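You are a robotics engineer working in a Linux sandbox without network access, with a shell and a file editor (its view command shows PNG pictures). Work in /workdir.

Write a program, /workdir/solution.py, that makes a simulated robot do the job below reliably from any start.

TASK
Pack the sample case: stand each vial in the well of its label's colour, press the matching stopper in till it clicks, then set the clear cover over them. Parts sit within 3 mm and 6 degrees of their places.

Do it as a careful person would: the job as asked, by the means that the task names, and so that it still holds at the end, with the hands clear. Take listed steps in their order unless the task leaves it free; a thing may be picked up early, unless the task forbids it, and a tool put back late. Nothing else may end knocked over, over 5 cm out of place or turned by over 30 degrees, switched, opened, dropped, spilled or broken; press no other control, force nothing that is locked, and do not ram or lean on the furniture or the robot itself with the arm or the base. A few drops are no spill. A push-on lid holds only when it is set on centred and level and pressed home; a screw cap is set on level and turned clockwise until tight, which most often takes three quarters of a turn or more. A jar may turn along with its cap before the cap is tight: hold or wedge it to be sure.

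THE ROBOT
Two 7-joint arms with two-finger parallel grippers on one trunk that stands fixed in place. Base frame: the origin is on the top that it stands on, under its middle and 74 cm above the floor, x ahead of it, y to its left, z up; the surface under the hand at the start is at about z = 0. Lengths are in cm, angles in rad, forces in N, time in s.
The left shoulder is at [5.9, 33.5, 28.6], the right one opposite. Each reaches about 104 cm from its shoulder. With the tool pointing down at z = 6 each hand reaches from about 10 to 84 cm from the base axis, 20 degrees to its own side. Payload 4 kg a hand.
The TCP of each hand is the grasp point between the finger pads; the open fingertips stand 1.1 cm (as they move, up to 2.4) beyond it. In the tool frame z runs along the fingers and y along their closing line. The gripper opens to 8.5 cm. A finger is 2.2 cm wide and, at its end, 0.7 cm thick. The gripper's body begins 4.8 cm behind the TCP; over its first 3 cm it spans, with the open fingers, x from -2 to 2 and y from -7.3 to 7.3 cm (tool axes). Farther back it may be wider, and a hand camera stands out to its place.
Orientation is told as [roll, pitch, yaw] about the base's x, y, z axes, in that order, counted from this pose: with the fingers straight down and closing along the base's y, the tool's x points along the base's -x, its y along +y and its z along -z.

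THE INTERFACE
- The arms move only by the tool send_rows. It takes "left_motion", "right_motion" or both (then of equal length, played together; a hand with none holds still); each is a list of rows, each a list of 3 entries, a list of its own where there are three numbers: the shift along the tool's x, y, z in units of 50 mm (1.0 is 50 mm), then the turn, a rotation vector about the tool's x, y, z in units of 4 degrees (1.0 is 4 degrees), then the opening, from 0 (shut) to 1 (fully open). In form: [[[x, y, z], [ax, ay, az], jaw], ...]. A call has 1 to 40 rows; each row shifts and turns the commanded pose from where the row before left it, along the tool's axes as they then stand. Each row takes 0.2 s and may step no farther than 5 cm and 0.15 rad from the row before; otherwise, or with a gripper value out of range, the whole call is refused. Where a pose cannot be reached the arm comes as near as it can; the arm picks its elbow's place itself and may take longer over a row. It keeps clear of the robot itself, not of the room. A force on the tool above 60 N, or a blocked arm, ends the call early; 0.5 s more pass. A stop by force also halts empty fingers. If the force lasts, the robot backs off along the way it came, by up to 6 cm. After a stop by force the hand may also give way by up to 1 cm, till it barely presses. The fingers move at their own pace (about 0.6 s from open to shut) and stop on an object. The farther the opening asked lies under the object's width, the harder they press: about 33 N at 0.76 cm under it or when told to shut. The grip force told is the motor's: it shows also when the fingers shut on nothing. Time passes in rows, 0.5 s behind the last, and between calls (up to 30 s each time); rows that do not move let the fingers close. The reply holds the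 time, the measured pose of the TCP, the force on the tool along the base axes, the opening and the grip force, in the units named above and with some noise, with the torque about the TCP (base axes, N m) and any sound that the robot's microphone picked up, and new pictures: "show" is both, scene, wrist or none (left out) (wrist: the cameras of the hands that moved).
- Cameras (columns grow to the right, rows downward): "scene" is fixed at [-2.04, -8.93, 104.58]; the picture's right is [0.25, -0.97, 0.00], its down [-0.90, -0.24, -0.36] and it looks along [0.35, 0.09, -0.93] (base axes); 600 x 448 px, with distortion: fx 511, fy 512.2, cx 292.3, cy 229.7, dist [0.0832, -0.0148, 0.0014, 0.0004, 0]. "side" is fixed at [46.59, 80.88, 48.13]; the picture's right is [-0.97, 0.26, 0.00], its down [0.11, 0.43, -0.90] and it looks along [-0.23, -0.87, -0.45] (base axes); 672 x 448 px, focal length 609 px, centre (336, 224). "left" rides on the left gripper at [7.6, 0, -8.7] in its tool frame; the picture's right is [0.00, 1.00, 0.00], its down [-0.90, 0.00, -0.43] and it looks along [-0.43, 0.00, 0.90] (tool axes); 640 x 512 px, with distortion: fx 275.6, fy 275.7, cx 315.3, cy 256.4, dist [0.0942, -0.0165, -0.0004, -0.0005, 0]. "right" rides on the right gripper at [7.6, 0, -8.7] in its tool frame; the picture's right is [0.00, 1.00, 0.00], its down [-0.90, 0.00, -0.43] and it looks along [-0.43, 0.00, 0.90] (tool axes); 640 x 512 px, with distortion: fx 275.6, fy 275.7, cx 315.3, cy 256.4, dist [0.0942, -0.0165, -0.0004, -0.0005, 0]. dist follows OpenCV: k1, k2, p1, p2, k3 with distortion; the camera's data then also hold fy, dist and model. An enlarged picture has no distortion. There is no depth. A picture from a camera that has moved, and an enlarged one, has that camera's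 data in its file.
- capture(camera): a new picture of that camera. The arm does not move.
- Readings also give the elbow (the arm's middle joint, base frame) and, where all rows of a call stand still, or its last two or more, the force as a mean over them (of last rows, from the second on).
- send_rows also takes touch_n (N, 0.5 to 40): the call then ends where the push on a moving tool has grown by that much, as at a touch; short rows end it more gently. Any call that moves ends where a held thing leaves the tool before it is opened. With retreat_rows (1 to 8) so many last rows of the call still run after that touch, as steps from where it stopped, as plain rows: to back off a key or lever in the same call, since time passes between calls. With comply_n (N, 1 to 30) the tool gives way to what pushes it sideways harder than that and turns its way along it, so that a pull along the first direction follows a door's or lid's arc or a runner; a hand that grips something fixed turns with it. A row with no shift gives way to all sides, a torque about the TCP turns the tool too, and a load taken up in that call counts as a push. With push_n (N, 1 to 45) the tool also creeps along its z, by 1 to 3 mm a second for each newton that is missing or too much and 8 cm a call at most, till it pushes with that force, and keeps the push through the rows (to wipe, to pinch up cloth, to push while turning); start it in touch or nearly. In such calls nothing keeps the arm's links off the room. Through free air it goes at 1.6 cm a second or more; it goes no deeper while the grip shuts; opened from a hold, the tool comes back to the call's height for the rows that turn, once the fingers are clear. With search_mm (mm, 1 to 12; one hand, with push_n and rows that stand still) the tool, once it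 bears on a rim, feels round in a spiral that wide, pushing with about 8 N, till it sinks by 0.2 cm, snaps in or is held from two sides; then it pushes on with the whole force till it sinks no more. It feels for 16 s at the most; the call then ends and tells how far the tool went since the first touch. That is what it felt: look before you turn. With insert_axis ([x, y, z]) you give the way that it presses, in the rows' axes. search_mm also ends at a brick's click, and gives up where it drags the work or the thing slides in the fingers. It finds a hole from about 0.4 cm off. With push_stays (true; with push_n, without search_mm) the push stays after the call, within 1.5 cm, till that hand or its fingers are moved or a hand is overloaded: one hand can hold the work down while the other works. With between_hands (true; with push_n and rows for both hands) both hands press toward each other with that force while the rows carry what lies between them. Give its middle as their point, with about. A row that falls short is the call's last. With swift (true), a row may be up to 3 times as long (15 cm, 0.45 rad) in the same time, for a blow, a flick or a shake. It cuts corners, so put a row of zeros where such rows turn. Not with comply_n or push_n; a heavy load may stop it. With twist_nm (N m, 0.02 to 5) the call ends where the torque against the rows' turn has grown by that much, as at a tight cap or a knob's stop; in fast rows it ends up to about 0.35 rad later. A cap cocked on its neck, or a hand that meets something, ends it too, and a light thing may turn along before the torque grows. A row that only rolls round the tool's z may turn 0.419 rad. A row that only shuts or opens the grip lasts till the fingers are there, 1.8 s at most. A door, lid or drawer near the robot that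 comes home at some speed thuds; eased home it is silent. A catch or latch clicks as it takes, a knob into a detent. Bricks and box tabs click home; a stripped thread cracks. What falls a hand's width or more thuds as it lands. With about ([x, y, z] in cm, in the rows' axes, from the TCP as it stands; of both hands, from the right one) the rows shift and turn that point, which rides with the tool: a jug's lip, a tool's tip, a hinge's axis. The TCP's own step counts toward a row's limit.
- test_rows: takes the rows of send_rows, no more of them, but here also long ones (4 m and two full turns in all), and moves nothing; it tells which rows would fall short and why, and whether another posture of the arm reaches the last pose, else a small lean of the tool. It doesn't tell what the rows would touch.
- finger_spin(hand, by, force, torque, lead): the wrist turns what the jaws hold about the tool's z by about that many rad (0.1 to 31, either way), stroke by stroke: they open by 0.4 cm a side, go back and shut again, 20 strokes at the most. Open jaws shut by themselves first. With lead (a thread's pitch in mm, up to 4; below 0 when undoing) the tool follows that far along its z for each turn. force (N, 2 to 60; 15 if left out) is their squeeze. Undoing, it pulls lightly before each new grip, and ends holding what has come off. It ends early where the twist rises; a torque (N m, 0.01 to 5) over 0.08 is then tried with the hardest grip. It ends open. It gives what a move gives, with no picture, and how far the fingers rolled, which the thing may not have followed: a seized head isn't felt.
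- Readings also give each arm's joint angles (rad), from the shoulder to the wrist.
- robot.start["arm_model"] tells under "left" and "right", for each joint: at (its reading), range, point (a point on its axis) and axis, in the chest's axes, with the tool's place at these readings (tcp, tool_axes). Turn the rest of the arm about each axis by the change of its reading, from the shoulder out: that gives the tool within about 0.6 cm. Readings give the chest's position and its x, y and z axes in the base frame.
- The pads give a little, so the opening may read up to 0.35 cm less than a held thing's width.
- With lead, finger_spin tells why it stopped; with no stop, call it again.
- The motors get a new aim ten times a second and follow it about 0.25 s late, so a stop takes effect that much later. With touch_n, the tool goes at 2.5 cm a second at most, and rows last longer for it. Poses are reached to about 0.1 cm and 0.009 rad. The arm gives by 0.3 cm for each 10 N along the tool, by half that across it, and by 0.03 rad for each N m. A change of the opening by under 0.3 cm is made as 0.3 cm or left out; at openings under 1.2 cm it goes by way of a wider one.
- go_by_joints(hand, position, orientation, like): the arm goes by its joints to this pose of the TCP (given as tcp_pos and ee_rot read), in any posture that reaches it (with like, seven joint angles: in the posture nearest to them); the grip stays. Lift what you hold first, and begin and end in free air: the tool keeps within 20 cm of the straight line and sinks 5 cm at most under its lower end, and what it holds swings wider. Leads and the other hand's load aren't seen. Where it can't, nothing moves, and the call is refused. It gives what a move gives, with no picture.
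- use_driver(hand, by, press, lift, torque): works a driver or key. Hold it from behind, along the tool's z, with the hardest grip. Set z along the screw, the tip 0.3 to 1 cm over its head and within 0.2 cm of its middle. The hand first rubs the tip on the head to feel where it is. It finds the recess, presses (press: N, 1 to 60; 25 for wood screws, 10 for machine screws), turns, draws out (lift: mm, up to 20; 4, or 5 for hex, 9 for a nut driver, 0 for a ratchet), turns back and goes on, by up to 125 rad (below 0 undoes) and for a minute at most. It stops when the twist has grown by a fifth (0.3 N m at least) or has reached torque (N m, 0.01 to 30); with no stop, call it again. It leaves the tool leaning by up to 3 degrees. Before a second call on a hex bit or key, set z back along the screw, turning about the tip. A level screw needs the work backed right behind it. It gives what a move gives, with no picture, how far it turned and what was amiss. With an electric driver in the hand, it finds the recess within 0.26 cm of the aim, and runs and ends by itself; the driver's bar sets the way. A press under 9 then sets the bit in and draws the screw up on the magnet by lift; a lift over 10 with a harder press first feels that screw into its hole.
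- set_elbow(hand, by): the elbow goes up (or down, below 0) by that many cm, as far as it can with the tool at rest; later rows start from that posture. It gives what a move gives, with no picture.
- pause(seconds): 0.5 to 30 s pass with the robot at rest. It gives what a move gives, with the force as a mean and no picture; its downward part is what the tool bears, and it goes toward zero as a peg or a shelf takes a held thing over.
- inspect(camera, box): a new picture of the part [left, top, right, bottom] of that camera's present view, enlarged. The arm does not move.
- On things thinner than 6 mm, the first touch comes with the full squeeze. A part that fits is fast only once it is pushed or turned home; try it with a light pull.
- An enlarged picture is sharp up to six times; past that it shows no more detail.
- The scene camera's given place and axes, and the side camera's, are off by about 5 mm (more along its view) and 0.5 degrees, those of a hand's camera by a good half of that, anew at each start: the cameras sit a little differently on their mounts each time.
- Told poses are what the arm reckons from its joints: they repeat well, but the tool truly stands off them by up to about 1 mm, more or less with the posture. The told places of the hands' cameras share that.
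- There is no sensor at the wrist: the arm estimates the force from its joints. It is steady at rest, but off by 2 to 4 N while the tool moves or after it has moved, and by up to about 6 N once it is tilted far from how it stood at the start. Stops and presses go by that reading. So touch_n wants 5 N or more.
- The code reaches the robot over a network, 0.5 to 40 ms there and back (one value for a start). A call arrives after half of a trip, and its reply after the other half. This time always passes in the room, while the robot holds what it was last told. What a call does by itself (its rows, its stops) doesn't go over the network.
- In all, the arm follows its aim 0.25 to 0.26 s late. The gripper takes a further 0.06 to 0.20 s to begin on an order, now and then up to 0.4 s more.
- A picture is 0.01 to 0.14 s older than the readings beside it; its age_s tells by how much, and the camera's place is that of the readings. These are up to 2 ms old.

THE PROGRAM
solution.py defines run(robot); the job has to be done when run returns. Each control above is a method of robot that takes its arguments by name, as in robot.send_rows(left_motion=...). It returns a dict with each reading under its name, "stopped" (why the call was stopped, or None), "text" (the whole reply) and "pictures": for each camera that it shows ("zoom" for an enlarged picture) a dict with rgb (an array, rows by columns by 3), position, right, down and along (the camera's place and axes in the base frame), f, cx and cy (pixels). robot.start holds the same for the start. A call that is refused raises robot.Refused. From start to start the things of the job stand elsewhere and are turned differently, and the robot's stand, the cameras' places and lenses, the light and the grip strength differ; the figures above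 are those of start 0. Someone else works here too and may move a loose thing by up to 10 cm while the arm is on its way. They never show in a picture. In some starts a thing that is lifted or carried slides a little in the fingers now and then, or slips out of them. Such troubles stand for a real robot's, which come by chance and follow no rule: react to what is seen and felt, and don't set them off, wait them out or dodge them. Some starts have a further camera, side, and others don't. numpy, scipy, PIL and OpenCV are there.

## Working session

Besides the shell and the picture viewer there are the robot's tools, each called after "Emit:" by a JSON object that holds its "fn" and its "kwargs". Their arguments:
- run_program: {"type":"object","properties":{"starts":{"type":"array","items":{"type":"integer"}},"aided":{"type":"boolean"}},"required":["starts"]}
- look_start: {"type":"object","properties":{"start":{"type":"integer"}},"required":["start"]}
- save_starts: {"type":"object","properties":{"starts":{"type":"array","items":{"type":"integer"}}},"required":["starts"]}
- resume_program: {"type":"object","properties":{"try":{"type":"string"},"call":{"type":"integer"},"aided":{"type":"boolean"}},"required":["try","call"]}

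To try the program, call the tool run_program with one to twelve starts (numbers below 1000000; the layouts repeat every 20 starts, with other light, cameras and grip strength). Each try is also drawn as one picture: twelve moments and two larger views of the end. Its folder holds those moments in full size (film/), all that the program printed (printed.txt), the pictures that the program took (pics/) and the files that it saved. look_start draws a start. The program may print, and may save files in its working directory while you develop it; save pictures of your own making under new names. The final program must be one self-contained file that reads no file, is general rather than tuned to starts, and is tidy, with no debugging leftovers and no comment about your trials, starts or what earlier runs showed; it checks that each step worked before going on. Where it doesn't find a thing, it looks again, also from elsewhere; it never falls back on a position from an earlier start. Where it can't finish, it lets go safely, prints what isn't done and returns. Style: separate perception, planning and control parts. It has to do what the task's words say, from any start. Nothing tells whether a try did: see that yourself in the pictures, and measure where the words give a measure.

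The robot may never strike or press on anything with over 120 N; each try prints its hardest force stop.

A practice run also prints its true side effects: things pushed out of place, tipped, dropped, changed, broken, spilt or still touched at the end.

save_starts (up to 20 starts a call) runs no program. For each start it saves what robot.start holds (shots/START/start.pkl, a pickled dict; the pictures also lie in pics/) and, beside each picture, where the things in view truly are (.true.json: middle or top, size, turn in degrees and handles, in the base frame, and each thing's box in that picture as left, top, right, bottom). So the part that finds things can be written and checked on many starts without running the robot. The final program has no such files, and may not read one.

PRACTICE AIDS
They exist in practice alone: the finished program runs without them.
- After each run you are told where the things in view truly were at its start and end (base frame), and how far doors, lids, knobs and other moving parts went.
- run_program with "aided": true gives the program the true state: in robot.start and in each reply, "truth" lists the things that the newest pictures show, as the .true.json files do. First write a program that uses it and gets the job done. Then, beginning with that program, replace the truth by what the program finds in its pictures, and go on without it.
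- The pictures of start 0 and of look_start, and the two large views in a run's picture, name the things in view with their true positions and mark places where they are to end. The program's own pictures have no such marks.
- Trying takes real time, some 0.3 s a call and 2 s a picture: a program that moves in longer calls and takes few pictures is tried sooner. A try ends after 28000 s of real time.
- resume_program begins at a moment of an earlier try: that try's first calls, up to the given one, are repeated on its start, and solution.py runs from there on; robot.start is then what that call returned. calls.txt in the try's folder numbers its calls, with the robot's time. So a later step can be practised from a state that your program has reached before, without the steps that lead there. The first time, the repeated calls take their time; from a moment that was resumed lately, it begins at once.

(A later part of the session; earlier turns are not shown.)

```bash
cd /workdir && cat dev/parts/50_task.py; cat dev/recorder.py dev/build.py dev/lib.py
```

```text
# ======================================================================================
# The task: find everything, then pack the vials, the stoppers and the cover
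# ======================================================================================

# Spots from which each hand surveys its own side of the table: x, y to that side, twist.
SURVEY_SPOTS = ((36, 26, 3.1), (36, 36, 4.7), (22, 20, 3.1), (20, 40, 3.8), (46, 20, 1.6), (10, 16, 3.1),
                (10, 46, 4.2), (40, 46, 4.7), (26, 30, 1.2), (34, 4, 3.1), (48, 34, 4.7), (16, 6, 4.2))
HOVER = {"vial": 1.0, "stopper": 1.0, "cover": 1.0}


class Packing:
    def __init__(self, robot):
        self.rig = Rig(robot)
        self.arms = self.rig.arms
        self.scene = Scene([arm.reach.shoulder for arm in self.arms.values()])

    # ---------------------------------------------------------------------------------- moving about

    def space(self, arm, but=None):
        scene = self.scene
        solids = scene.stand + scene.case_solids() + scene.solids(scene.known(but)) + self.rig.other(arm).solids()
        return Space(solids, scene.bounds())

    def travel(self, arm, poses, above=None, load=None):
        """Go to the first of the poses that the arm can get to, or to where above(pose) waits over it."""
        skin = hand_skin(round(max(arm.opening, arm.jaw), 1))
        if load is not None:
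            skin = np.concatenate([skin, load])
        space = self.space(arm)
        for pose in list(poses)[:10]:
            goal = pose if above is None else above(pose)
            if space.clearance(goal, skin) < 0.05:
                continue
            path = arm.reach.route(arm.tool, arm.twist, goal, skin, space)
            if path and arm.can_follow(path + straight(goal, pose)):
                arm.follow(path)
                return pose
        raise Setback(f"the {arm.side} arm found no way")

    def park(self, arm):
        """Move the arm aside, out of the other's way."""
        if not arm.parked:
            case_y = 0.0 if self.scene.case is None else self.scene.case.p[1]
            spot = (34.0, arm.sign * max(40.0, arm.sign * case_y + 30.0), 26.0)
            twists = sorted((np.pi, np.pi + 0.9, np.pi - 0.9), key=lambda twist: abs(twist - arm.twist))
            self.travel(arm, [tool_frame(spot, arm.reach.bearing(spot) + twist) for twist in twists])
            arm.parked = True

    def take_turn(self, arm):
        self.park(self.rig.other(arm))
        return arm

    def look_from(self, arm, target, twist, height):
        arm.jaw = FULL_OPENING
        self.travel(self.take_turn(arm), viewpoints(arm.reach, target, twist, height))
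        return arm.look().without(self.scene.stand)

    # ---------------------------------------------------------------------------------- finding things

    def find_case(self):
        """Find the case roughly, in the scene camera or else from the hands."""
        def views():
            yield View(self.rig.robot.start["pictures"]["scene"]), 70
            for arm in self.arms.values():
                self.park(arm)
            yield View(self.rig.robot.capture(camera="scene")["pictures"]["scene"]), 70
            for arm, twist in product(self.arms.values(), (3.1, 1.6, 4.7)):
                yield self.look_from(arm, np.array([32.0, 0.0]), twist, 34), 40

        for view, reach in views():
            case = search_case(view, reach)
            if case_match(view, case) > 0.6:
                return case
        raise Setback("the case was not found")

    def calibrate(self, arm):
        """Learn the hand camera's mount and its white, and the wells' colours, from three looks at the case."""
        twists = sorted((1.1, 2.6, 4.1) if arm.sign > 0 else (5.2, 3.7, 2.2), reverse=arm.twist > np.pi)
        views = [self.look_from(arm, self.scene.case.p, twist, height) for twist, height in zip(twists, (24, 30, 24))]
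        cases = [search_case(view, 30, self.scene.case.yaw) for view in views]
        self.scene.move_case(cases[-1])
        mount, case = calibrate(views, cases)
        for view in views:
            view.camera = view.camera @ mount
        white, wells = read_rings(views, case)
        print("calibration", arm.side, mount.p.round(2), case.p.round(2), round(case.yaw, 3), [round(float(case_match(view, case)), 2) for view in views], white, wells and list(map(int, wells.values())))
        if min(case_match(view, case) for view in views) < 0.6 or wells is None:
            raise Setback("the views of the case disagree")
        arm.mount, arm.white, self.scene.wells = mount, white, wells
        self.scene.move_case(case)
        for view in views:
            view.white = white
        return views

    def survey(self, arm, wanted, views=(), near=None):
        """Look about till the wanted parts are found: near a place first, then all over the table."""
        scene = self.scene
        survey = Survey({part.kind for part in scene.parts if part.frame is None})

        def take(view):
            survey.add(view.without(scene.case_solids() + scene.solids(p for p in scene.parts if p.packed)))
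            for kind, frame, misfits in survey.findings([(part.kind, part.frame) for part in scene.known()]):
                part = scene.part(kind, "clear" if misfits is None else COLOURS[misfits.argmin()])
                print("found", part, frame.p.round(2), round(frame.yaw, 3), misfits is not None and np.sort(misfits)[:2].round(1), part.frame is None)
                if part.frame is None and (misfits is None or misfits.min() < WRONG_COLOUR):
                    part.frame = frame

        for view in views:
            take(view)
        spots = [] if near is None else [(arm, near, twist) for twist in (3.1, 1.5, 4.7)]
        for hand in (arm, self.rig.other(arm)):
            if hand.white is not None:
                spots += [(hand, np.array([x, hand.sign * y]), np.pi - hand.sign * (twist - np.pi))
                          for x, y, twist in SURVEY_SPOTS]
        for hand, target, twist in spots:
            if all(part.frame is not None for part in wanted):
                return
            try:
                take(self.look_from(hand, target, twist, 30))
                print("looked at", target)
            except Setback as setback:
                print("no look at", target, setback)

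    def prepare(self):
        self.scene.move_case(self.find_case())
        for side, kinds in (("right", ("stopper", "cover")), ("left", ("vial",))):
            arm = self.arms[side]
            views = attempt(lambda: self.calibrate(arm))
            self.survey(arm, [part for part in self.scene.parts if part.kind in kinds], views)

    def track_case(self, view):
        """Update the case's place from a view; tells how far it had moved."""
        scene, before = self.scene, self.scene.case

        def open_view(case):
            scene.move_case(case)
            return view.without(scene.solids(part for part in scene.known() if part.kind != "cover"), 1)

        case = refine_case([open_view(before)], before)
        match, share = open_view(case).match(*case_outline(case))
        print("  case", case.p.round(2), round(case.yaw, 4), round(float(match), 2), round(float(share), 2))
        if match * 0.75 / min(max(share, 0.2), 0.75) < 0.55:
            case = search_case(view, 30, before.yaw)
            case = refine_case([open_view(case)], case)
            match, share = open_view(case).match(*case_outline(case))
            print("  case again", case.p.round(2), round(case.yaw, 4), round(float(match), 2), round(float(share), 2))
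            if match * 0.75 / min(max(share, 0.2), 0.75) < 0.55:
                scene.move_case(before)
                raise Setback("the case is not where it was")
        return np.abs(well_centres(case) - well_centres(before)).max()

    # ---------------------------------------------------------------------------------- fetching

    def grasps(self, part, arm):
        return rank_grasps(part, arm.reach, arm.twist, self.space(arm, but=part))

    def confirm(self, part, view):
        """Find the part again in a close view, about where it was."""
        view = view.without(self.scene.stand)
        for match, foot in search_standing(view, part.kind, part.frame.p, 1.0):
            misfits = part_misfits(view, part.kind, Frame(foot))
            print("  confirm", foot.round(2), round(match, 2), misfits is not None and misfits.round(0))
            if part.kind == "cover":
                return turn_cover([view], foot)
            if misfits is None or misfits[COLOURS.index(part.colour)] < min(misfits.min() + 3, WRONG_COLOUR):
                return Frame(foot)
        raise Setback(f"the {part} is not where it was")

    def fetch(self, part, arm):
        """Take the part in the hand; gives the grip."""
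        arm.jaw = WORK_OPENING
        grasp = self.travel(self.take_turn(arm), [tool for _, tool in self.grasps(part, arm)],
                            above=lambda tool: raised(tool, max(4.0, 12.6 - tool.p[2])))
        frame, part.frame = part.frame, part.frame
        part.frame = self.confirm(part, arm.look())
        grasp = grasp_pose(part, grasp.yaw + wrap(part.frame.yaw - frame.yaw, np.pi), tilt_of(grasp))
        print("  grasp", grasp.p.round(2), round(grasp.yaw, 2), round(tilt_of(grasp), 2), round(self.space(arm, part).clearance(grasp, hand_skin(WORK_OPENING)), 2))
        if arm.lower(grasp) and arm.tool.p[2] > grasp.p[2] + 0.3:
            raise Setback(f"the hand met something on the way down to the {part}")
        arm.set_jaw(0.0)
        print("  closed", arm.opening, (arm.tool.p - grasp.p).round(2))
        if not self.holds(arm, part):
            raise Setback(f"the fingers missed the {part}")
        grip = grip_between(arm.tool, part.frame)
        part.frame = None
        self.measure_grip(arm, part, grip)
        return grip

    @staticmethod
    def holds(arm, part):
        return -0.4 < arm.opening - GRIP_WIDTHS[part.kind] < 0.25

    def measure_grip(self, arm, part, grip):
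        view = arm.look_at_fingers()
        kept = refine_grip(view, arm.tool, part.kind, grip, (0.2, 0.1, 0.003, 0.001), (14.0, 7.0, 3.5))
        free = refine_grip(view, arm.tool, part.kind, kept, (0.3, 0.1, 0.3, 0.1), (10.0, 6.0, 3.5))
        print("  grip", grip.round(3), "kept", (kept - grip)[:4].round(3), round(float(part_match(view, part.kind, arm.tool @ grip_frame(kept))[0]), 2),
              "free", (free - grip)[:4].round(3), round(float(part_match(view, part.kind, arm.tool @ grip_frame(free))[0]), 2))
        return kept

    # ---------------------------------------------------------------------------------- seating

    def line_up(self, part, arm, grip):
        """Bring the held part over its seat; gives the grip and the pose that seats it, as seen from there."""
        scene = self.scene
        hover = {"vial": 6.3, "stopper": 2.8, "cover": 7.6}[part.kind]
        for _ in range(3):
            seatings = rank_seatings(part, scene.seat(part), grip, scene.case, arm.reach, arm.twist, self.space(arm))
            pose = self.travel(arm, [tool for _, tool in seatings], lambda tool: raised(tool, hover),
                               load_skin(part.kind, grip))
            if not self.holds(arm, part):
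                raise Setback(f"the {part} slipped out of the hand")
            grip = self.measure_grip(arm, part, grip)
            view = arm.look()
            if part.kind == "cover":
                def sharpness(spin):
                    return cover_sharpness([view], arm.tool @ grip_frame(np.append(grip[:4], spin)), 0.4)
                spin = best_of(sharpness, grip[4] + np.linspace(-0.06, 0.06, 25))
                print("  spin", grip[4], spin)
                grip[4] = spin
            else:
                view = view.without(part_solids(part.kind, arm.tool @ grip_frame(grip)))
            if self.track_case(view) < 1.0:
                yaw = pose.yaw + wrap(scene.case.yaw - grip[4] - pose.yaw, np.pi) * (part.kind == "cover")
                return grip, seating_pose(scene.seat(part), grip, yaw)
        raise Setback("the case keeps moving")

    def seat(self, part, arm, grip):
        """Set the held part into its seat and let go."""
        for tries in range(4):
            grip, pose = self.line_up(part, arm, grip)
            arm.lower(raised(pose, -0.5))
            print("  touch", (arm.tool.p - pose.p).round(2), self.rig.readings[f"{arm.side}_force"], self.rig.readings.get("heard"))
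            if arm.tool.p[2] > pose.p[2] + 0.45 and tries > 0:
                arm.push(8, search_mm=4)
                print("  search", (arm.tool.p - pose.p).round(2), self.rig.readings[f"{arm.side}_force"], self.rig.readings.get("heard"))
            if arm.tool.p[2] < pose.p[2] + 0.45:
                break
            arm.rise(1.5)
        else:
            raise Setback(f"the {part} would not go in")
        if part.kind == "stopper":
            for force in (18, 24, 28):
                heard = arm.push(force).get("heard")
                print("  push", force, (arm.tool.p - pose.p).round(2), self.rig.readings[f"{arm.side}_force"], heard)
                if heard:
                    break
        arm.set_jaw(WORK_OPENING)
        part.packed, part.frame = True, self.scene.seat(part)
        arm.rise(5.0)
        self.track_case(arm.look())

    # ---------------------------------------------------------------------------------- the whole job

    def pack(self, kind):
        scene = self.scene
        arm = self.arms["left" if kind == "vial" else "right"]
        last_seen = None
        for _ in range(14):
            left = [part for part in scene.parts if part.kind == kind and not part.packed]
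            if not left:
                return
            try:
                self.survey(arm, left, near=last_seen)
                found = [part for part in left if part.frame is not None]
                if not found:
                    break
                part = min(found, key=lambda part: ([cost for cost, _ in self.grasps(part, arm)] + [99])[0])
                print(part, self.rig.readings["clock"])
                last_seen = part.frame.p
                self.seat(part, arm, self.fetch(part, arm))
            except Setback as setback:
                print("SETBACK", setback, self.rig.readings["stopped"], self.rig.readings.get("heard"), arm.tool.p, arm.opening)
                if not part.packed:
                    part.frame = None
                arm.set_jaw(WORK_OPENING)
                arm.rise(max(14 - arm.tool.p[2], 1.0))
        raise Setback(f"not all {kind}s are packed")


def attempt(step, tries=3):
    """Carry out a step, starting it afresh after a setback."""
    for _ in range(tries - 1):
        try:
            return step()
        except Setback as setback:
            print(f"Trying again: {setback}.")
    return step()


def run(robot):
    job = Packing(robot)
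    try:
        job.prepare()
        for kind in ("vial", "stopper", "cover"):
            job.pack(kind)
    except Setback as setback:
        print(f"Giving up: {setback}.")
    for arm in job.arms.values():
        job.park(arm)
    print("left:", [str(part) for part in job.scene.parts if not part.packed])


# ---- development recorder (not part of the final program)
import pickle as _pk, builtins as _bi, traceback as _tb, time as _time
_real_run = run
_F = None
_N = [0]
def print(*a, **k):
    _bi.print(f"[{_N[0]}]", *a, file=_F, flush=True)
    if a and any(w in str(a[0]) for w in ("SETBACK", "Giving", "left:", "Not done", "Trying", "Done", "Setback")): _bi.print(f"[{_N[0]}]", *[str(x)[:110] for x in a])
class _Rec:
    def __init__(s, robot):
        s._r = robot; s.start = robot.start; s.Refused = robot.Refused; s._f = open('rec.pkl', 'wb'); s._put('start', {}, robot.start)
    def _put(s, name, kw, r):
        if isinstance(r, dict):
            r = dict(r); r['pictures'] = {c: {**p, 'rgb': cv2.imencode('.png', np.ascontiguousarray(p['rgb']), [cv2.IMWRITE_PNG_COMPRESSION, 1])[1]} for c, p in r.get('pictures', {}).items()}
        _pk.dump((name, kw, r), s._f); s._f.flush()
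    def __getattr__(s, name):
        def call(**kw):
            _N[0] += 1
            try: r = getattr(s._r, name)(**kw)
            except s.Refused as e: s._put(name, kw, str(e)); print('REFUSED', name, e); raise
            s._put(name, kw, r)
            if r.get('stopped') and 'as much as was asked' not in r['stopped']: print('   stopped:', r['stopped'])
            if r.get('heard'): print('   heard:', r['heard'])
            return r
        return call
def run(robot):
    global _F
    _F = open('log.txt', 'w'); np.set_printoptions(suppress=True, linewidth=200); t = _time.time()
    try: _real_run(_Rec(robot))
    except Exception: _bi.print(_tb.format_exc()); _bi.print(_tb.format_exc(), file=_F)
    _bi.print('real', round(_time.time() - t), 'calls', _N[0]); _F.close()
import glob,sys,os
d=os.path.dirname(os.path.abspath(__file__))
s=''.join(open(f).read() for f in sorted(glob.glob(d+'/parts/*.py')))
if sys.argv[1:]!=['final']: s+=open(d+'/recorder.py').read()
open(d+'/../solution.py','w').write(s); print(len(s.splitlines()),'lines')
import glob,os,sys
_d=os.path.dirname(os.path.abspath(__file__))
for _f in sorted(glob.glob(_d+'/parts/*.py')):
    exec(compile(open(_f).read(),_f,'exec'))
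np.set_printoptions(precision=3,suppress=True,linewidth=170)
def tool_of(r,h): return Frame(r[h+'_tcp_pos'],Rotation.from_euler('xyz',r[h+'_ee_rot']).as_matrix()@TOOL_DOWN)
def save(name,rgb,scale=1): cv2.imwrite('/workdir/view/'+name,cv2.resize(np.clip(rgb,0,255).astype(np.uint8)[...,::-1],None,fx=scale,fy=scale,interpolation=cv2.INTER_CUBIC))
def dots(img,px,col,scale=1,r=1):
    for p in np.reshape(px,(-1,2)):
        if np.abs(p).max()<5000: cv2.circle(img,(int(round(((p[0]+.5)*scale-.5)*16)),int(round(((p[1]+.5)*scale-.5)*16))),int(16*r),col,-1,cv2.LINE_AA,4)
def big(v,scale=2,gain=1.3): return cv2.resize(np.clip(v.rgb*gain,0,255).astype(np.uint8),None,fx=scale,fy=scale,interpolation=cv2.INTER_CUBIC)
```

```bash
cd /workdir; ls runs runs/007_start15; cut -c1-200 runs/007_start15/log.txt | grep -v "^\[[0-9]*\]   case\|grip \[" | head -220
```

```text
runs:
002_start0
003_start0
004_start0
005_start12
005_start15
005_start2
006_start21
006_start23
006_start26
006_start27
006_start29
006_start34
006_start36
006_start38
007_start0
007_start1
007_start15
007_start9

runs/007_start15:
calls.txt
film
film.png
log.txt
pics
printed.txt
rec.pkl
solution.py
[11] calibration right [ 0.01 -0.01 -0.21] [22.76  6.56  0.  ] -0.536 [0.92, 0.91, 0.91] [197.30383301 182.9677124  163.42089844] [7, 2, 3, 5, 6, 0, 4, 1]
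[11] found blue stopper [ 23.37 -12.15   0.3 ] -0.0 [ 0.  21.5] True
[11] found yellow vial [29.04 22.5   0.31] -0.0 [ 0. 23.] True
[11] found black stopper [  2.96 -10.93   0.14] -0.0 [ 0.  27.4] True
[14] found red stopper [ 22.75 -19.77   0.32] -0.0 [ 0.1 18.5] True
[14] looked at [ 36 -26]
[17] found clear cover [ 32.38 -22.48   0.36] 1.576 False True
[17] looked at [ 36 -36]
[20] found yellow stopper [ 22.52 -30.97   0.2 ] -0.0 [ 0.1 26.3] True
[20] found purple stopper [ 13.68 -25.98   0.22] -0.0 [ 0.1 27.6] True
[20] looked at [ 22 -20]
[23] found orange stopper [  5.68 -24.28   0.15] -0.0 [ 0.  16.9] True
[23] looked at [ 20 -40]
[26] looked at [ 46 -20]
[29] looked at [ 10 -16]
[32] looked at [ 10 -46]
[32] no look at [ 40 -46] the right arm found no way
[35] found white stopper [ -0.22 -19.34  -0.  ] -0.0 [ 0.  23.6] True
[35] looked at [ 26 -30]
[38] found green stopper [ 41.44 -15.57   0.1 ] -0.0 [ 0.1 41.6] True
[38] looked at [34 -4]
[49] calibration left [ 0.04 -0.26  0.42] [22.79  6.57  0.  ] -0.545 [0.88, 0.9, 0.91] [156.45355225 153.7227478  142.4468689 ] [7, 2, 3, 5, 6, 0, 4, 1]
[49] found blue vial [30.44 30.29  0.38] -0.0 [ 0.1 22.1] True
[52] looked at [36 26]
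[55] found orange vial [38.96 33.06  0.3 ] -0.0 [ 0.1 14.3] True
[55] found red vial [25.19 34.43  0.27] -0.0 [1.2 8.4] True
[55] found black vial [33.71 40.55  0.29] -0.0 [3.8 4.5] True
[55] found green vial [39.91 44.14  0.27] -0.0 [ 0.3 17.6] True
[55] found black vial [34.46 23.82  0.3 ] -0.0 [ 0.  37.9] False
[55] found white vial [39.49 22.67  0.4 ] -0.0 [ 0.  48.4] True
[55] looked at [36 36]
[58] found black vial [34.46 23.79  0.24] -0.0 [ 0.  36.1] False
[58] looked at [22 20]
[61] found black vial [34.46 23.79  0.24] -0.0 [ 0.  36.1] False
[61] looked at [20 40]
[64] found black vial [34.46 23.79  0.22] -0.0 [ 0.  36.4] False
[64] looked at [46 20]
[67] found black vial [34.46 23.78  0.2 ] -0.0 [ 0.  39.3] False
[67] looked at [10 16]
[70] found black vial [34.46 23.78  0.2 ] -0.0 [ 0.  39.3] False
[70] looked at [10 46]
[73] found black vial [34.46 23.78  0.2 ] -0.0 [ 0.  39.3] False
[73] looked at [40 46]
[76] found black vial [34.47 23.77  0.21] -0.0 [ 0.  40.6] False
[76] looked at [26 30]
[79] found black vial [34.47 23.77  0.21] -0.0 [ 0.  40.6] False
[79] looked at [34  4]
[82] found black vial [34.46 23.79  0.21] -0.0 [ 0.  42.1] False
[82] looked at [48 34]
[85] found black vial [34.46 23.79  0.22] -0.0 [ 0.  40.9] False
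[85] looked at [16  6]
[90] found black vial [34.46 23.79  0.22] -0.0 [ 0.  40.9] False
[90] looked at [ 36 -26]
[93] found black vial [34.46 23.79  0.22] -0.0 [ 0.  40.9] False
[93] looked at [ 36 -36]
[96] found black vial [34.46 23.79  0.22] -0.0 [ 0.  40.9] False
[96] looked at [ 22 -20]
[99] found black vial [34.46 23.79  0.22] -0.0 [ 0.  40.9] False
[99] looked at [ 20 -40]
[102] found black vial [34.46 23.79  0.22] -0.0 [ 0.  40.9] False
[102] looked at [ 46 -20]
[105] found black vial [34.46 23.79  0.22] -0.0 [ 0.  40.9] False
[105] looked at [ 10 -16]
[108] found black vial [34.46 23.79  0.22] -0.0 [ 0.  40.9] False
[108] looked at [ 10 -46]
[108] no look at [ 40 -46] the right arm found no way
[111] found black vial [34.46 23.79  0.22] -0.0 [ 0.  40.9] False
[111] looked at [ 26 -30]
[114] found black vial [34.46 23.79  0.22] -0.0 [ 0.  40.9] False
[114] looked at [34 -4]
[117] found black vial [34.46 23.79  0.22] -0.0 [ 0.  40.9] False
[117] looked at [ 48 -34]
[120] found black vial [34.46 23.79  0.22] -0.0 [ 0.  40.9] False
[120] looked at [16 -6]
[125] looked at [36 26]
[128] found black vial [34.46 23.81  0.29] -0.0 [ 0.  34.7] False
[128] looked at [36 36]
[131] found black vial [34.46 23.77  0.26] -0.0 [ 0.  37.1] False
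[131] looked at [22 20]
[134] found black vial [34.46 23.77  0.26] -0.0 [ 0.  37.1] False
[134] looked at [20 40]
[137] found black vial [34.46 23.78  0.2 ] -0.0 [ 0.  37.2] False
[137] looked at [46 20]
[140] found black vial [34.47 23.76  0.21] -0.0 [ 0.  39.7] False
[140] looked at [10 16]
[143] found black vial [34.47 23.76  0.21] -0.0 [ 0.  39.7] False
[143] looked at [10 46]
[146] found black vial [34.47 23.76  0.21] -0.0 [ 0.  39.7] False
[146] looked at [40 46]
[149] found black vial [34.47 23.75  0.22] -0.0 [ 0. 38.] False
[149] looked at [26 30]
[152] found black vial [34.47 23.75  0.22] -0.0 [ 0. 38.] False
[152] looked at [34  4]
[155] found black vial [34.46 23.78  0.21] -0.0 [ 0.  39.9] False
[155] looked at [48 34]
[158] found black vial [34.46 23.77  0.23] -0.0 [ 0.  45.5] False
[158] looked at [16  6]
[163] found black vial [34.46 23.77  0.23] -0.0 [ 0.  45.5] False
[163] looked at [ 36 -26]
[165]    stopped: stopped in row 12 (right hand): the arm was blocked (upper arm on something outside); the commanded pose is now the measured one
[165] no look at [ 36 -36] the right arm was stopped on its way
[168] found black vial [34.46 23.77  0.23] -0.0 [ 0.  45.5] False
[168] looked at [ 22 -20]
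[171] found black vial [34.46 23.77  0.23] -0.0 [ 0.  45.5] False
[171] looked at [ 20 -40]
[174] found black vial [34.46 23.77  0.23] -0.0 [ 0.  45.5] False
[174] looked at [ 46 -20]
[177] found black vial [34.46 23.77  0.23] -0.0 [ 0.  45.5] False
[177] looked at [ 10 -16]
[179]    stopped: stopped in row 10 (right hand): the arm was blocked (upper arm on something outside); the commanded pose is now the measured one
[179] no look at [ 10 -46] the right arm was stopped on its way
[181]    stopped: stopped in row 3 (right hand): the arm was blocked (upper arm on something outside); the commanded pose is now the measured one
[181] no look at [ 40 -46] the right arm was stopped on its way
[184] found black vial [34.46 23.77  0.23] -0.0 [ 0.  45.5] False
[184] looked at [ 26 -30]
[187] found black vial [34.46 23.77  0.23] -0.0 [ 0.  45.5] False
[187] looked at [34 -4]
[190] found black vial [34.46 23.77  0.23] -0.0 [ 0.  45.5] False
[190] looked at [ 48 -34]
[193] found black vial [34.46 23.77  0.23] -0.0 [ 0.  45.5] False
[193] looked at [16 -6]
[193] orange vial 291.7
[198]   confirm [38.99 33.09  0.37] 0.88 [ 15.   0.  25.  62. 317.  98.  93.  89.]
[198]   grasp [38.99 33.09  5.77] 2.27 0.0 2.9
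[200]   closed 2.36 [ 0.02  0.   -0.08]
[206]   touch [-0.04  0.02 -0.02] [-0.5, -0.3, 3.3] None
[212] looked at [38.95979048 33.06484528  0.29505112]
[215] found black vial [34.51 23.83  0.41] -0.0 [ 0.  43.3] False
[215] looked at [38.95979048 33.06484528  0.29505112]
[218] found black vial [34.5  23.83  0.4 ] -0.0 [ 0.  40.3] False
[218] looked at [38.95979048 33.06484528  0.29505112]
[221] found black vial [34.49 23.82  0.38] -0.0 [ 0.  38.6] False
[221] looked at [36 26]
[224] found black vial [34.48 23.82  0.36] -0.0 [ 0.  41.6] False
[224] looked at [36 36]
[227] found black vial [34.46 23.8   0.3 ] -0.0 [ 0. 41.] False
[227] looked at [22 20]
[230] found black vial [34.46 23.8   0.3 ] -0.0 [ 0. 41.] False
[230] looked at [20 40]
[233] found black vial [34.47 23.79  0.28] -0.0 [ 0.  41.5] False
[233] looked at [46 20]
[236] found black vial [34.46 23.77  0.23] -0.0 [ 0.  41.6] False
[236] looked at [10 16]
[239] found black vial [34.46 23.77  0.23] -0.0 [ 0.  41.6] False
[239] looked at [10 46]
[242] found black vial [34.46 23.77  0.23] -0.0 [ 0.  41.6] False
[242] looked at [40 46]
[245] found black vial [34.47 23.77  0.25] -0.0 [ 0.  42.8] False
[245] looked at [26 30]
[248] found black vial [34.47 23.77  0.25] -0.0 [ 0.  42.8] False
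[248] looked at [34  4]
[251] found black vial [34.47 23.79  0.29] -0.0 [ 0.  42.5] False
[251] looked at [48 34]
[254] found black vial [34.48 23.8   0.32] -0.0 [ 0. 42.] False
[254] looked at [16  6]
[259] found black vial [34.48 23.8   0.32] -0.0 [ 0. 42.] False
[259] looked at [ 36 -26]
[262] found black vial [34.48 23.8   0.32] -0.0 [ 0. 42.] False
[262] looked at [ 36 -36]
[265] found black vial [34.48 23.8   0.32] -0.0 [ 0. 42.] False
[265] looked at [ 22 -20]
[268] found black vial [34.48 23.8   0.32] -0.0 [ 0. 42.] False
[268] looked at [ 20 -40]
[271] found black vial [34.48 23.8   0.32] -0.0 [ 0. 42.] False
[271] looked at [ 46 -20]
[274] found black vial [34.48 23.8   0.32] -0.0 [ 0. 42.] False
[274] looked at [ 10 -16]
[277] found black vial [34.48 23.8   0.32] -0.0 [ 0. 42.] False
[277] looked at [ 10 -46]
[277] no look at [ 40 -46] the right arm found no way
[280] found black vial [34.48 23.8   0.32] -0.0 [ 0. 42.] False
[280] looked at [ 26 -30]
[283] found black vial [34.48 23.8   0.32] -0.0 [ 0. 42.] False
[283] looked at [34 -4]
[286] found black vial [34.48 23.8   0.32] -0.0 [ 0. 42.] False
[286] looked at [ 48 -34]
[289] found black vial [34.48 23.8   0.32] -0.0 [ 0. 42.] False
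[289] looked at [16 -6]
[289] green vial 435.4
[294]   confirm [39.88 44.16  0.36] 0.87 [531. 364. 206.   1. 135. 200.  18.   5.]
[294]   grasp [39.88 44.16  5.76] 2.62 0.0 1.84
[296]   closed 2.36 [ 0.05 -0.01 -0.02]
[302]   touch [-0.02  0.05 -0.06] [0.1, -1.2, 3.7] None
[308] looked at [39.90760272 44.14025788  0.26903442]
[311] looked at [39.90760272 44.14025788  0.26903442]
[314] found black vial [34.38 23.79  0.38] -0.0 [ 0.  39.2] False
[314] looked at [39.90760272 44.14025788  0.26903442]
[317] found black vial [34.4  23.78  0.36] -0.0 [ 0.  36.4] False
[317] looked at [36 26]
[320] found black vial [34.45 23.84  0.39] -0.0 [ 0.  41.2] False
[320] looked at [36 36]
[323] found black vial [34.45 23.78  0.32] -0.0 [ 0.  41.1] False
[323] looked at [22 20]
[326] found black vial [34.45 23.78  0.32] -0.0 [ 0.  41.1] False
[326] looked at [20 40]
[329] found black vial [34.46 23.77  0.28] -0.0 [ 0.  39.5] False
[329] looked at [46 20]
[332] found black vial [34.46 23.75  0.24] -0.0 [ 0. 39.] False
[332] looked at [10 16]
[335] found black vial [34.46 23.75  0.24] -0.0 [ 0. 39.] False
[335] looked at [10 46]
[338] found black vial [34.45 23.75  0.26] -0.0 [ 0.  40.3] False
[338] looked at [40 46]
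[341] found black vial [34.45 23.75  0.27] -0.0 [ 0.  41.1] False
[341] looked at [26 30]
[344] found black vial [34.45 23.75  0.27] -0.0 [ 0.  41.1] False
[344] looked at [34  4]
[347] found black vial [34.44 23.79  0.34] -0.0 [ 0.  43.2] False
[347] looked at [48 34]
[350] found black vial [34.46 23.77  0.31] -0.0 [ 0. 41.] False
[350] looked at [16  6]
[355] found black vial [34.46 23.77  0.31] -0.0 [ 0. 41.] False
[355] looked at [ 36 -26]
[358] found black vial [34.46 23.77  0.31] -0.0 [ 0. 41.] False
[358] looked at [ 36 -36]
[361] found black vial [34.46 23.77  0.31] -0.0 [ 0. 41.] False
[361] looked at [ 22 -20]
[364] found black vial [34.46 23.77  0.31] -0.0 [ 0. 41.] False
[364] looked at [ 20 -40]
[367] found black vial [34.46 23.77  0.31] -0.0 [ 0. 41.] False
```

```bash
cd /workdir && grep -v "found black vial\|looked at" runs/007_start15/log.txt | cut -c1-210 | sed -n '45,400p' | grep -v "  case \[" | head -150; cat runs/007_start15/printed.txt | tail -30
```

```text
[373] no look at [ 40 -46] the right arm found no way
[385] yellow vial 577.6
[390]   confirm [29.18 22.49  0.35] 0.75 [ 73.  21.   0.  38. 383. 146.  86.  94.]
[390]   grasp [29.18 22.49  5.75] 1.92 0.0 3.0
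[392]   closed 2.4 [0.03 0.02 0.1 ]
[393]   grip [ 0.011  0.     5.497 -0.    -1.92 ] kept [-0.048 -0.019 -0.     0.   ] 0.62 free [ 0.118 -0.013 -0.128 -0.011] 0.71
[396]   grip [ 0.011  0.     5.497 -0.    -1.92 ] kept [-0.032 -0.011 -0.     0.   ] 0.62 free [ 0.115 -0.001 -0.116 -0.01 ] 0.68
[398]   touch [-0.03  0.03 -0.04] [0.1, -1.2, 2.1] None
[469] no look at [ 40 -46] the right arm found no way
[481] black vial 717.2
[486]   confirm [33.68 40.57  0.33] 0.91 [250. 389. 600. 120.  50.   1.  16.   5.]
[486] SETBACK the black vial is not where it was None None [33.73 40.61 12.56] 3.64
[556] no look at [ 40 -46] the right arm found no way
[568] black vial 844.4
[573]   confirm [33.71 40.55  0.34] 0.9 [276. 423. 642. 114.  43.   1.   9.   9.]
[573] SETBACK the black vial is not where it was None None [33.73 40.48 12.65] 3.6
[581] found purple vial [33.69 40.53  0.32] -0.0 [4.3 4.9] True
[584] white vial 868.5
[587]   confirm [39.31 22.89  0.36] 0.73 [104.  57.  43.  53. 410. 151.   0.  48.]
[587]   grasp [39.31 22.89  5.76] -2.44 0.0 1.25
[589]   closed 2.4 [ 0.01 -0.06 -0.01]
[590]   grip [ 0.05   0.     5.387 -0.003  2.449] kept [ 0.001 -0.136 -0.     0.   ] 0.49 free [ 0.171 -0.147 -0.107 -0.015] 0.52
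[593]   grip [ 0.05   0.     5.387 -0.003  2.449] kept [-0.058 -0.014 -0.     0.   ] 0.44 free [ 0.138 -0.005 -0.16  -0.013] 0.57
[595]   touch [ 0.05  0.01 -0.07] [-1.5, -1.1, 2.4] None
[598] purple vial 889.9
[601]   confirm [33.69 40.56  0.35] 0.86 [274. 421. 640. 113.  43.   1.  29.  10.]
[601]   grasp [33.69 40.56  5.75] 3.14 0.0 3.0
[603]   closed 2.36 [ 0.02 -0.02  0.05]
[604]   grip [-0.041  0.     5.445  0.004  3.138] kept [-0.041 -0.082 -0.     0.   ] 0.52 free [ 0.144 -0.063 -0.12  -0.017] 0.61
[607]   grip [-0.041  0.     5.445  0.004  3.138] kept [ 0.019 -0.022 -0.     0.   ] 0.42 free [ 0.223 -0.004 -0.158 -0.014] 0.51
[609]   touch [-0.06 -0.03 -0.04] [-0.9, -2.5, 2.1] None
[612] blue vial 912.8
[615]   confirm [30.35 30.32  0.39] 0.79 [ 782. 1021. 1252.   43.    0.   20.   21.   10.]
[615]   grasp [30.35 30.32  5.79] 2.09 0.0 3.0
[617]   closed 2.4 [-0.01 -0.05  0.03]
[618]   grip [-0.012  0.     5.434 -0.004 -2.102] kept [ 0.031 -0.093 -0.    -0.   ] 0.75 free [ 0.128 -0.077 -0.086 -0.006] 0.74
[621]   grip [-0.012  0.     5.434 -0.004 -2.102] kept [ 0.029 -0.033 -0.    -0.   ] 0.78 free [ 0.104 -0.025 -0.074 -0.004] 0.75
[623]   touch [ 0.01 -0.06 -0.02] [-1.1, -1.4, 1.5] None
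[626] black vial 933.0
[629]   confirm [34.52 23.78  0.35] 0.89 [106.  59.  45.  55. 413. 151.  66.   0.]
[629]   grasp [34.52 23.78  5.75] 2.97 0.0 3.0
[631]   closed 2.4 [-0.01  0.   -0.05]
[632]   grip [-0.006  0.     5.346  0.002 -2.969] kept [-0.03  -0.071 -0.    -0.   ] 0.62 free [ 0.108 -0.062 -0.122 -0.009] 0.7
[635]   grip [-0.006  0.     5.346  0.002 -2.969] kept [ 0.057  0.068  0.    -0.   ] 0.54 free [ 0.156  0.051 -0.136 -0.006] 0.65
[637]   touch [-0.05  0.03 -0.04] [-1.5, -2.4, 3.7] None
[640] red vial 954.7
[643]   confirm [25.21 34.37  0.33] 0.91 [  1.  10.  62.  79. 262.  74.  83.  63.]
[643]   grasp [25.42 34.01  5.67] 2.09 -0.3 3.0
[645]   closed 2.4 [ 0.01  0.   -0.02]
[646]   grip [ 1.161  0.     5.206 -0.298 -2.093] kept [-0.044 -0.062  0.     0.   ] 0.59 free [ 0.177 -0.042 -0.21  -0.007] 0.71
[649]   grip [ 1.161  0.     5.206 -0.298 -2.093] kept [-0.063 -0.033  0.     0.   ] 0.51 free [ 0.195 -0.023 -0.238 -0.01 ] 0.66
[651]   touch [ 0.03 -0.01 -0.07] [-1.4, -1.4, 2.3] None
[654] blue stopper 975.5
[659]   confirm [ 23.15 -12.01   0.19] 0.84 [ 800. 1043. 1219.   41.    0.   22.  107.   53.]
[659]   grasp [ 23.15 -12.01   3.55] 3.14 0.0 0.92
[661]   closed 2.52 [ 0.02  0.01 -0.01]
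[662]   grip [-0.041  0.     3.351  0.005 -3.136] kept [-0.095 -0.027 -0.    -0.   ] 0.32 free [ 0.077 -0.023 -0.265 -0.047] 0.61
[665]   grip [-0.041  0.     3.351  0.005 -3.136] kept [-0.148  0.047  0.    -0.   ] 0.34 free [-0.073  0.055 -0.164 -0.032] 0.71
[667]   touch [ 0.08 -0.02  0.56] [0.1, -0.9, 0.0] None
[671]   grip [-0.189  0.047  3.351  0.005 -3.136] kept [-0.12  0.01  0.   -0.  ] 0.48 free [ 0.034  0.019 -0.109 -0.046] 0.62
[673]   touch [0.12 0.01 0.55] [0.7, -1.6, 1.7] None
[674]    stopped: stopped in row 5 (right hand): it sank and bears again, or is held from two sides; the commanded pose is now the measured one
[674]   search [-0.32  0.48 -0.08] [-0.8, -0.2, 1.0] None
[675]    heard: snap
[675]   push 18 [-0.2  0.5 -0.2] [-2.3, -4.2, 15.4] snap
[678] green stopper 1017.0
[681]   confirm [ 41.6  -15.5    0.19] 0.7 [731. 532. 335.   0.  88. 152.  10.  10.]
[681]   grasp [ 41.6  -15.5    3.55] 2.97 0.0 0.77
[683]   closed 2.56 [0.05 0.01 0.07]
[684]   grip [-0.042  0.     3.434 -0.001 -2.963] kept [-0.066 -0.033  0.    -0.   ] 0.57 free [-0.096 -0.015  0.065 -0.021] 0.58
[687]   grip [-0.042  0.     3.434 -0.001 -2.963] kept [-0.038 -0.055  0.    -0.   ] 0.65 free [-0.096 -0.045  0.096 -0.012] 0.67
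[689]   touch [0.12 0.01 0.29] [0.2, -1.8, 2.5] None
[690]   push 18 [0.13 0.08 0.18] [-0.4, -4.5, 18.0] None
[691]    heard: snap
[691]   push 24 [0.14 0.09 0.06] [-1.1, -4.6, 22.3] snap
[694] white stopper 1040.0
[697]   confirm [ -0.16 -19.1    0.17] 0.86 [131.  78.  56.  57. 401. 167.   0.  30.]
[697]   grasp [  0.28 -18.33   3.56] -2.09 -0.45 1.35
[699]   closed 2.52 [-0.05 -0.08 -0.05]
[700]   grip [ 0.75   0.     3.346 -0.454  2.096] kept [ 0.04  -0.039  0.     0.   ] 0.45 free [-0.145 -0.053  0.225  0.04 ] 0.52
[703]   grip [ 0.75   0.     3.346 -0.454  2.096] kept [-0.01  -0.063  0.     0.   ] 0.49 free [-0.041 -0.104  0.021 -0.019] 0.54
[705]   touch [-0.01  0.04  1.04] [-0.4, -2.5, 2.1] None
[709]   grip [ 0.74  -0.063  3.346 -0.454  2.096] kept [-0.048 -0.03   0.    -0.   ] 0.42 free [-0.039 -0.024  0.004 -0.021] 0.5
[711]   touch [0.08 0.06 0.42] [1.0, -1.5, 2.8] None
[712]   push 18 [0.18 0.13 0.33] [-0.1, -3.4, 18.7] None
[713]    heard: snap
[713]   push 24 [0.17 0.13 0.23] [-1.0, -2.8, 24.4] snap
[716] orange stopper 1068.7
[719]   confirm [  5.69 -24.08   0.15] 0.83 [ 16.   0.  23.  60. 320. 100. 137. 114.]
[719]   grasp [  6.44 -23.19   3.47] -2.27 -0.6 1.74
[721]   closed 2.56 [0.02 0.1  0.04]
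[722]   grip [ 0.87   0.     3.474 -0.602  2.272] kept [-0.025  0.021 -0.    -0.   ] 0.47 free [-0.091  0.008  0.085 -0.014] 0.52
[725]   grip [ 0.87   0.     3.474 -0.602  2.272] kept [0.037 0.064 0.    0.   ] 0.35 free [-0.024  0.067  0.084  0.023] 0.41
[727]   touch [ 0.1  -0.04  0.99] [0.7, 0.0, 1.7] None
[731]   grip [ 0.907  0.064  3.474 -0.602  2.272] kept [-0.016  0.022  0.     0.   ] 0.45 free [-0.083  0.04   0.066 -0.017] 0.57
[733]   touch [ 0.04 -0.05  0.99] [0.2, -1.1, 0.3] None
[734]    stopped: stopped in row 5 (right hand): it sank and bears again, or is held from two sides; the commanded pose is now the measured one
[734]   search [-0.09  0.33  0.34] [-0.1, -0.9, 1.5] None
[735]   push 18 [-0.05  0.38  0.23] [-0.7, -2.5, 17.4] None
[736]    heard: snap
[736]   push 24 [-0.02  0.38  0.15] [-1.5, -4.2, 24.0] snap
[739] red stopper 1103.0
[742]   confirm [ 22.84 -19.73   0.2 ] 0.75 [  0.  13.  72.  83. 251.  70. 148.  74.]
[742]   grasp [ 21.95 -18.98   3.47] -0.7 -0.6 1.61
[744]   closed 2.56 [-0.   -0.02 -0.08]
[745]   grip [ 0.866  0.     3.277 -0.604  0.704] kept [-0.068  0.002  0.     0.   ] 0.06 free [-0.228  0.032  0.078  0.045] 0.08
[748]   grip [ 0.866  0.     3.277 -0.604  0.704] kept [-0.083 -0.06  -0.     0.   ] 0.04 free [-0.172 -0.064 -0.141  0.046] 0.53
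[750]   touch [0.08 0.07 0.72] [-0.8, -0.2, 2.8] None
[754]   grip [ 0.783 -0.06   3.277 -0.604  0.704] kept [-0.097  0.069  0.     0.   ] 0.27 free [-0.036  0.073 -0.222  0.042] 0.43
[756]   touch [0.01 0.07 0.76] [0.1, -1.4, 2.0] None
[757]    stopped: stopped in row 5 (right hand): it sank and bears again, or is held from two sides; the commanded pose is now the measured one
[757]   search [-0.12 -0.26  0.1 ] [-0.3, -2.1, 1.0] None
[758]   push 18 [-0.09 -0.17  0.03] [-0.3, -2.7, 17.2] None
[759]    heard: snap
[759]   push 24 [-0.09 -0.15 -0.08] [-0.3, -2.1, 18.6] snap
[762] purple stopper 1137.4
[765]   confirm [ 13.81 -26.04   0.22] 0.67 [317. 475. 707. 103.  33.   0.  69.  24.]
[765]   grasp [ 14.21 -24.95   3.47] -1.92 -0.6 3.0
[767]   closed 2.56 [ 0.02  0.02 -0.08]
[768]   grip [ 0.812  0.     3.287 -0.599  1.922] kept [-0.077 -0.064 -0.    -0.   ] 0.09 free [-0.087 -0.064  0.023 -0.001] 0.09
[771]   grip [ 0.812  0.     3.287 -0.599  1.922] kept [-0.163  0.035 -0.    -0.   ] 0.25 free [-0.231  0.074 -0.043  0.051] 0.4
[773]   touch [0.03 0.07 0.69] [-0.3, 0.5, -0.1] None
[777]   grip [ 0.648  0.035  3.287 -0.599  1.922] kept [-0.104  0.026 -0.    -0.   ] 0.38 free [ 0.039  0.043 -0.192 -0.019] 0.39
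[779]   touch [-0.02  0.07  0.77] [-0.6, -0.9, 1.6] None
[780]    stopped: stopped in row 5 (right hand): it sank and bears again, or is held from two sides; the commanded pose is now the measured one
[780]   search [ 0.54 -0.42  0.13] [0.5, -0.9, 1.7] None
[781]   push 18 [ 0.52 -0.2   0.01] [-2.3, -0.6, 16.8] None
[782]    heard: snap
[782]   push 24 [ 0.52 -0.23 -0.09] [-3.2, -2.1, 24.4] snap
[785] black stopper 1176.0
[788]   confirm [  2.82 -10.96   0.17] 0.77 [ 691.  908. 1210.   80.   26.   34.   85.    0.]
[788]   grasp [  4.19 -11.2    3.34] 2.97 -0.75 0.84
[790]   closed 0.0 [-0.1   0.01  0.03]
[790] SETBACK the fingers missed the black stopper None None [  4.09 -11.19   3.37] 0.0
[798] found black stopper [ -4.21 -10.64   0.16] -0.0 [ 0.  22.7] True
[798] black stopper 1201.1
[798] SETBACK the right arm found no way None None [  3.   -10.94  21.26] 8.52
[800] no look at [ -4.20520402 -10.63976498   0.16110512] the right arm found no way
[803] no look at [ -4.20520402 -10.63976498   0.16110512] the right arm found no way
[821] found black stopper [ -4.17 -10.62   0.18] -0.0 [ 0.  26.4] True
[821] black stopper 1232.0
[821] SETBACK the right arm found no way None None [ 11.38 -11.28  23.47] 8.48
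[823] no look at [ -4.17348181 -10.62292678   0.17810982] the right arm found no way
[826] no look at [ -4.17348181 -10.62292678   0.17810982] the right arm found no way
[844] found black stopper [ -4.18 -10.63   0.19] -0.0 [ 0.  26.6] True
[844] yellow stopper 1264.0
[844] SETBACK the right arm found no way None None [ 11.32 -11.29  23.54] 8.52
[852] found yellow stopper [ 22.68 -30.76   0.28] -0.0 [ 0.  21.8] True
[852] yellow stopper 1275.6
[852] SETBACK the right arm found no way None None [ 22.79 -35.98  23.39] 8.52
[486] SETBACK the black vial is not where it was None None [33.73 40.61 12.56] 3.64
[573] SETBACK the black vial is not where it was None None [33.73 40.48 12.65] 3.6
[790] SETBACK the fingers missed the black stopper None None [  4.09 -11.19   3.37] 0.0
[798] SETBACK the right arm found no way None None [  3.   -10.94  21.26] 8.52
[821] SETBACK the right arm found no way None None [ 11.38 -11.28  23.47] 8.48
[844] SETBACK the right arm found no way None None [ 11.32 -11.29  23.54] 8.52
[852] SETBACK the right arm found no way None None [ 22.79 -35.98  23.39] 8.52
[860] SETBACK the right arm found no way None None [ 23.02 -35.76  23.41] 8.52
[868] SETBACK the right arm found no way None None [ 22.97 -35.79  23.5 ] 8.48
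[876] SETBACK the right arm found no way None None [ 23.05 -35.71  23.41] 8.52
[878] Giving up: not all stoppers are packed.
[880] left: ['yellow stopper', 'black stopper', 'clear cover']
real 1224 calls 880
```

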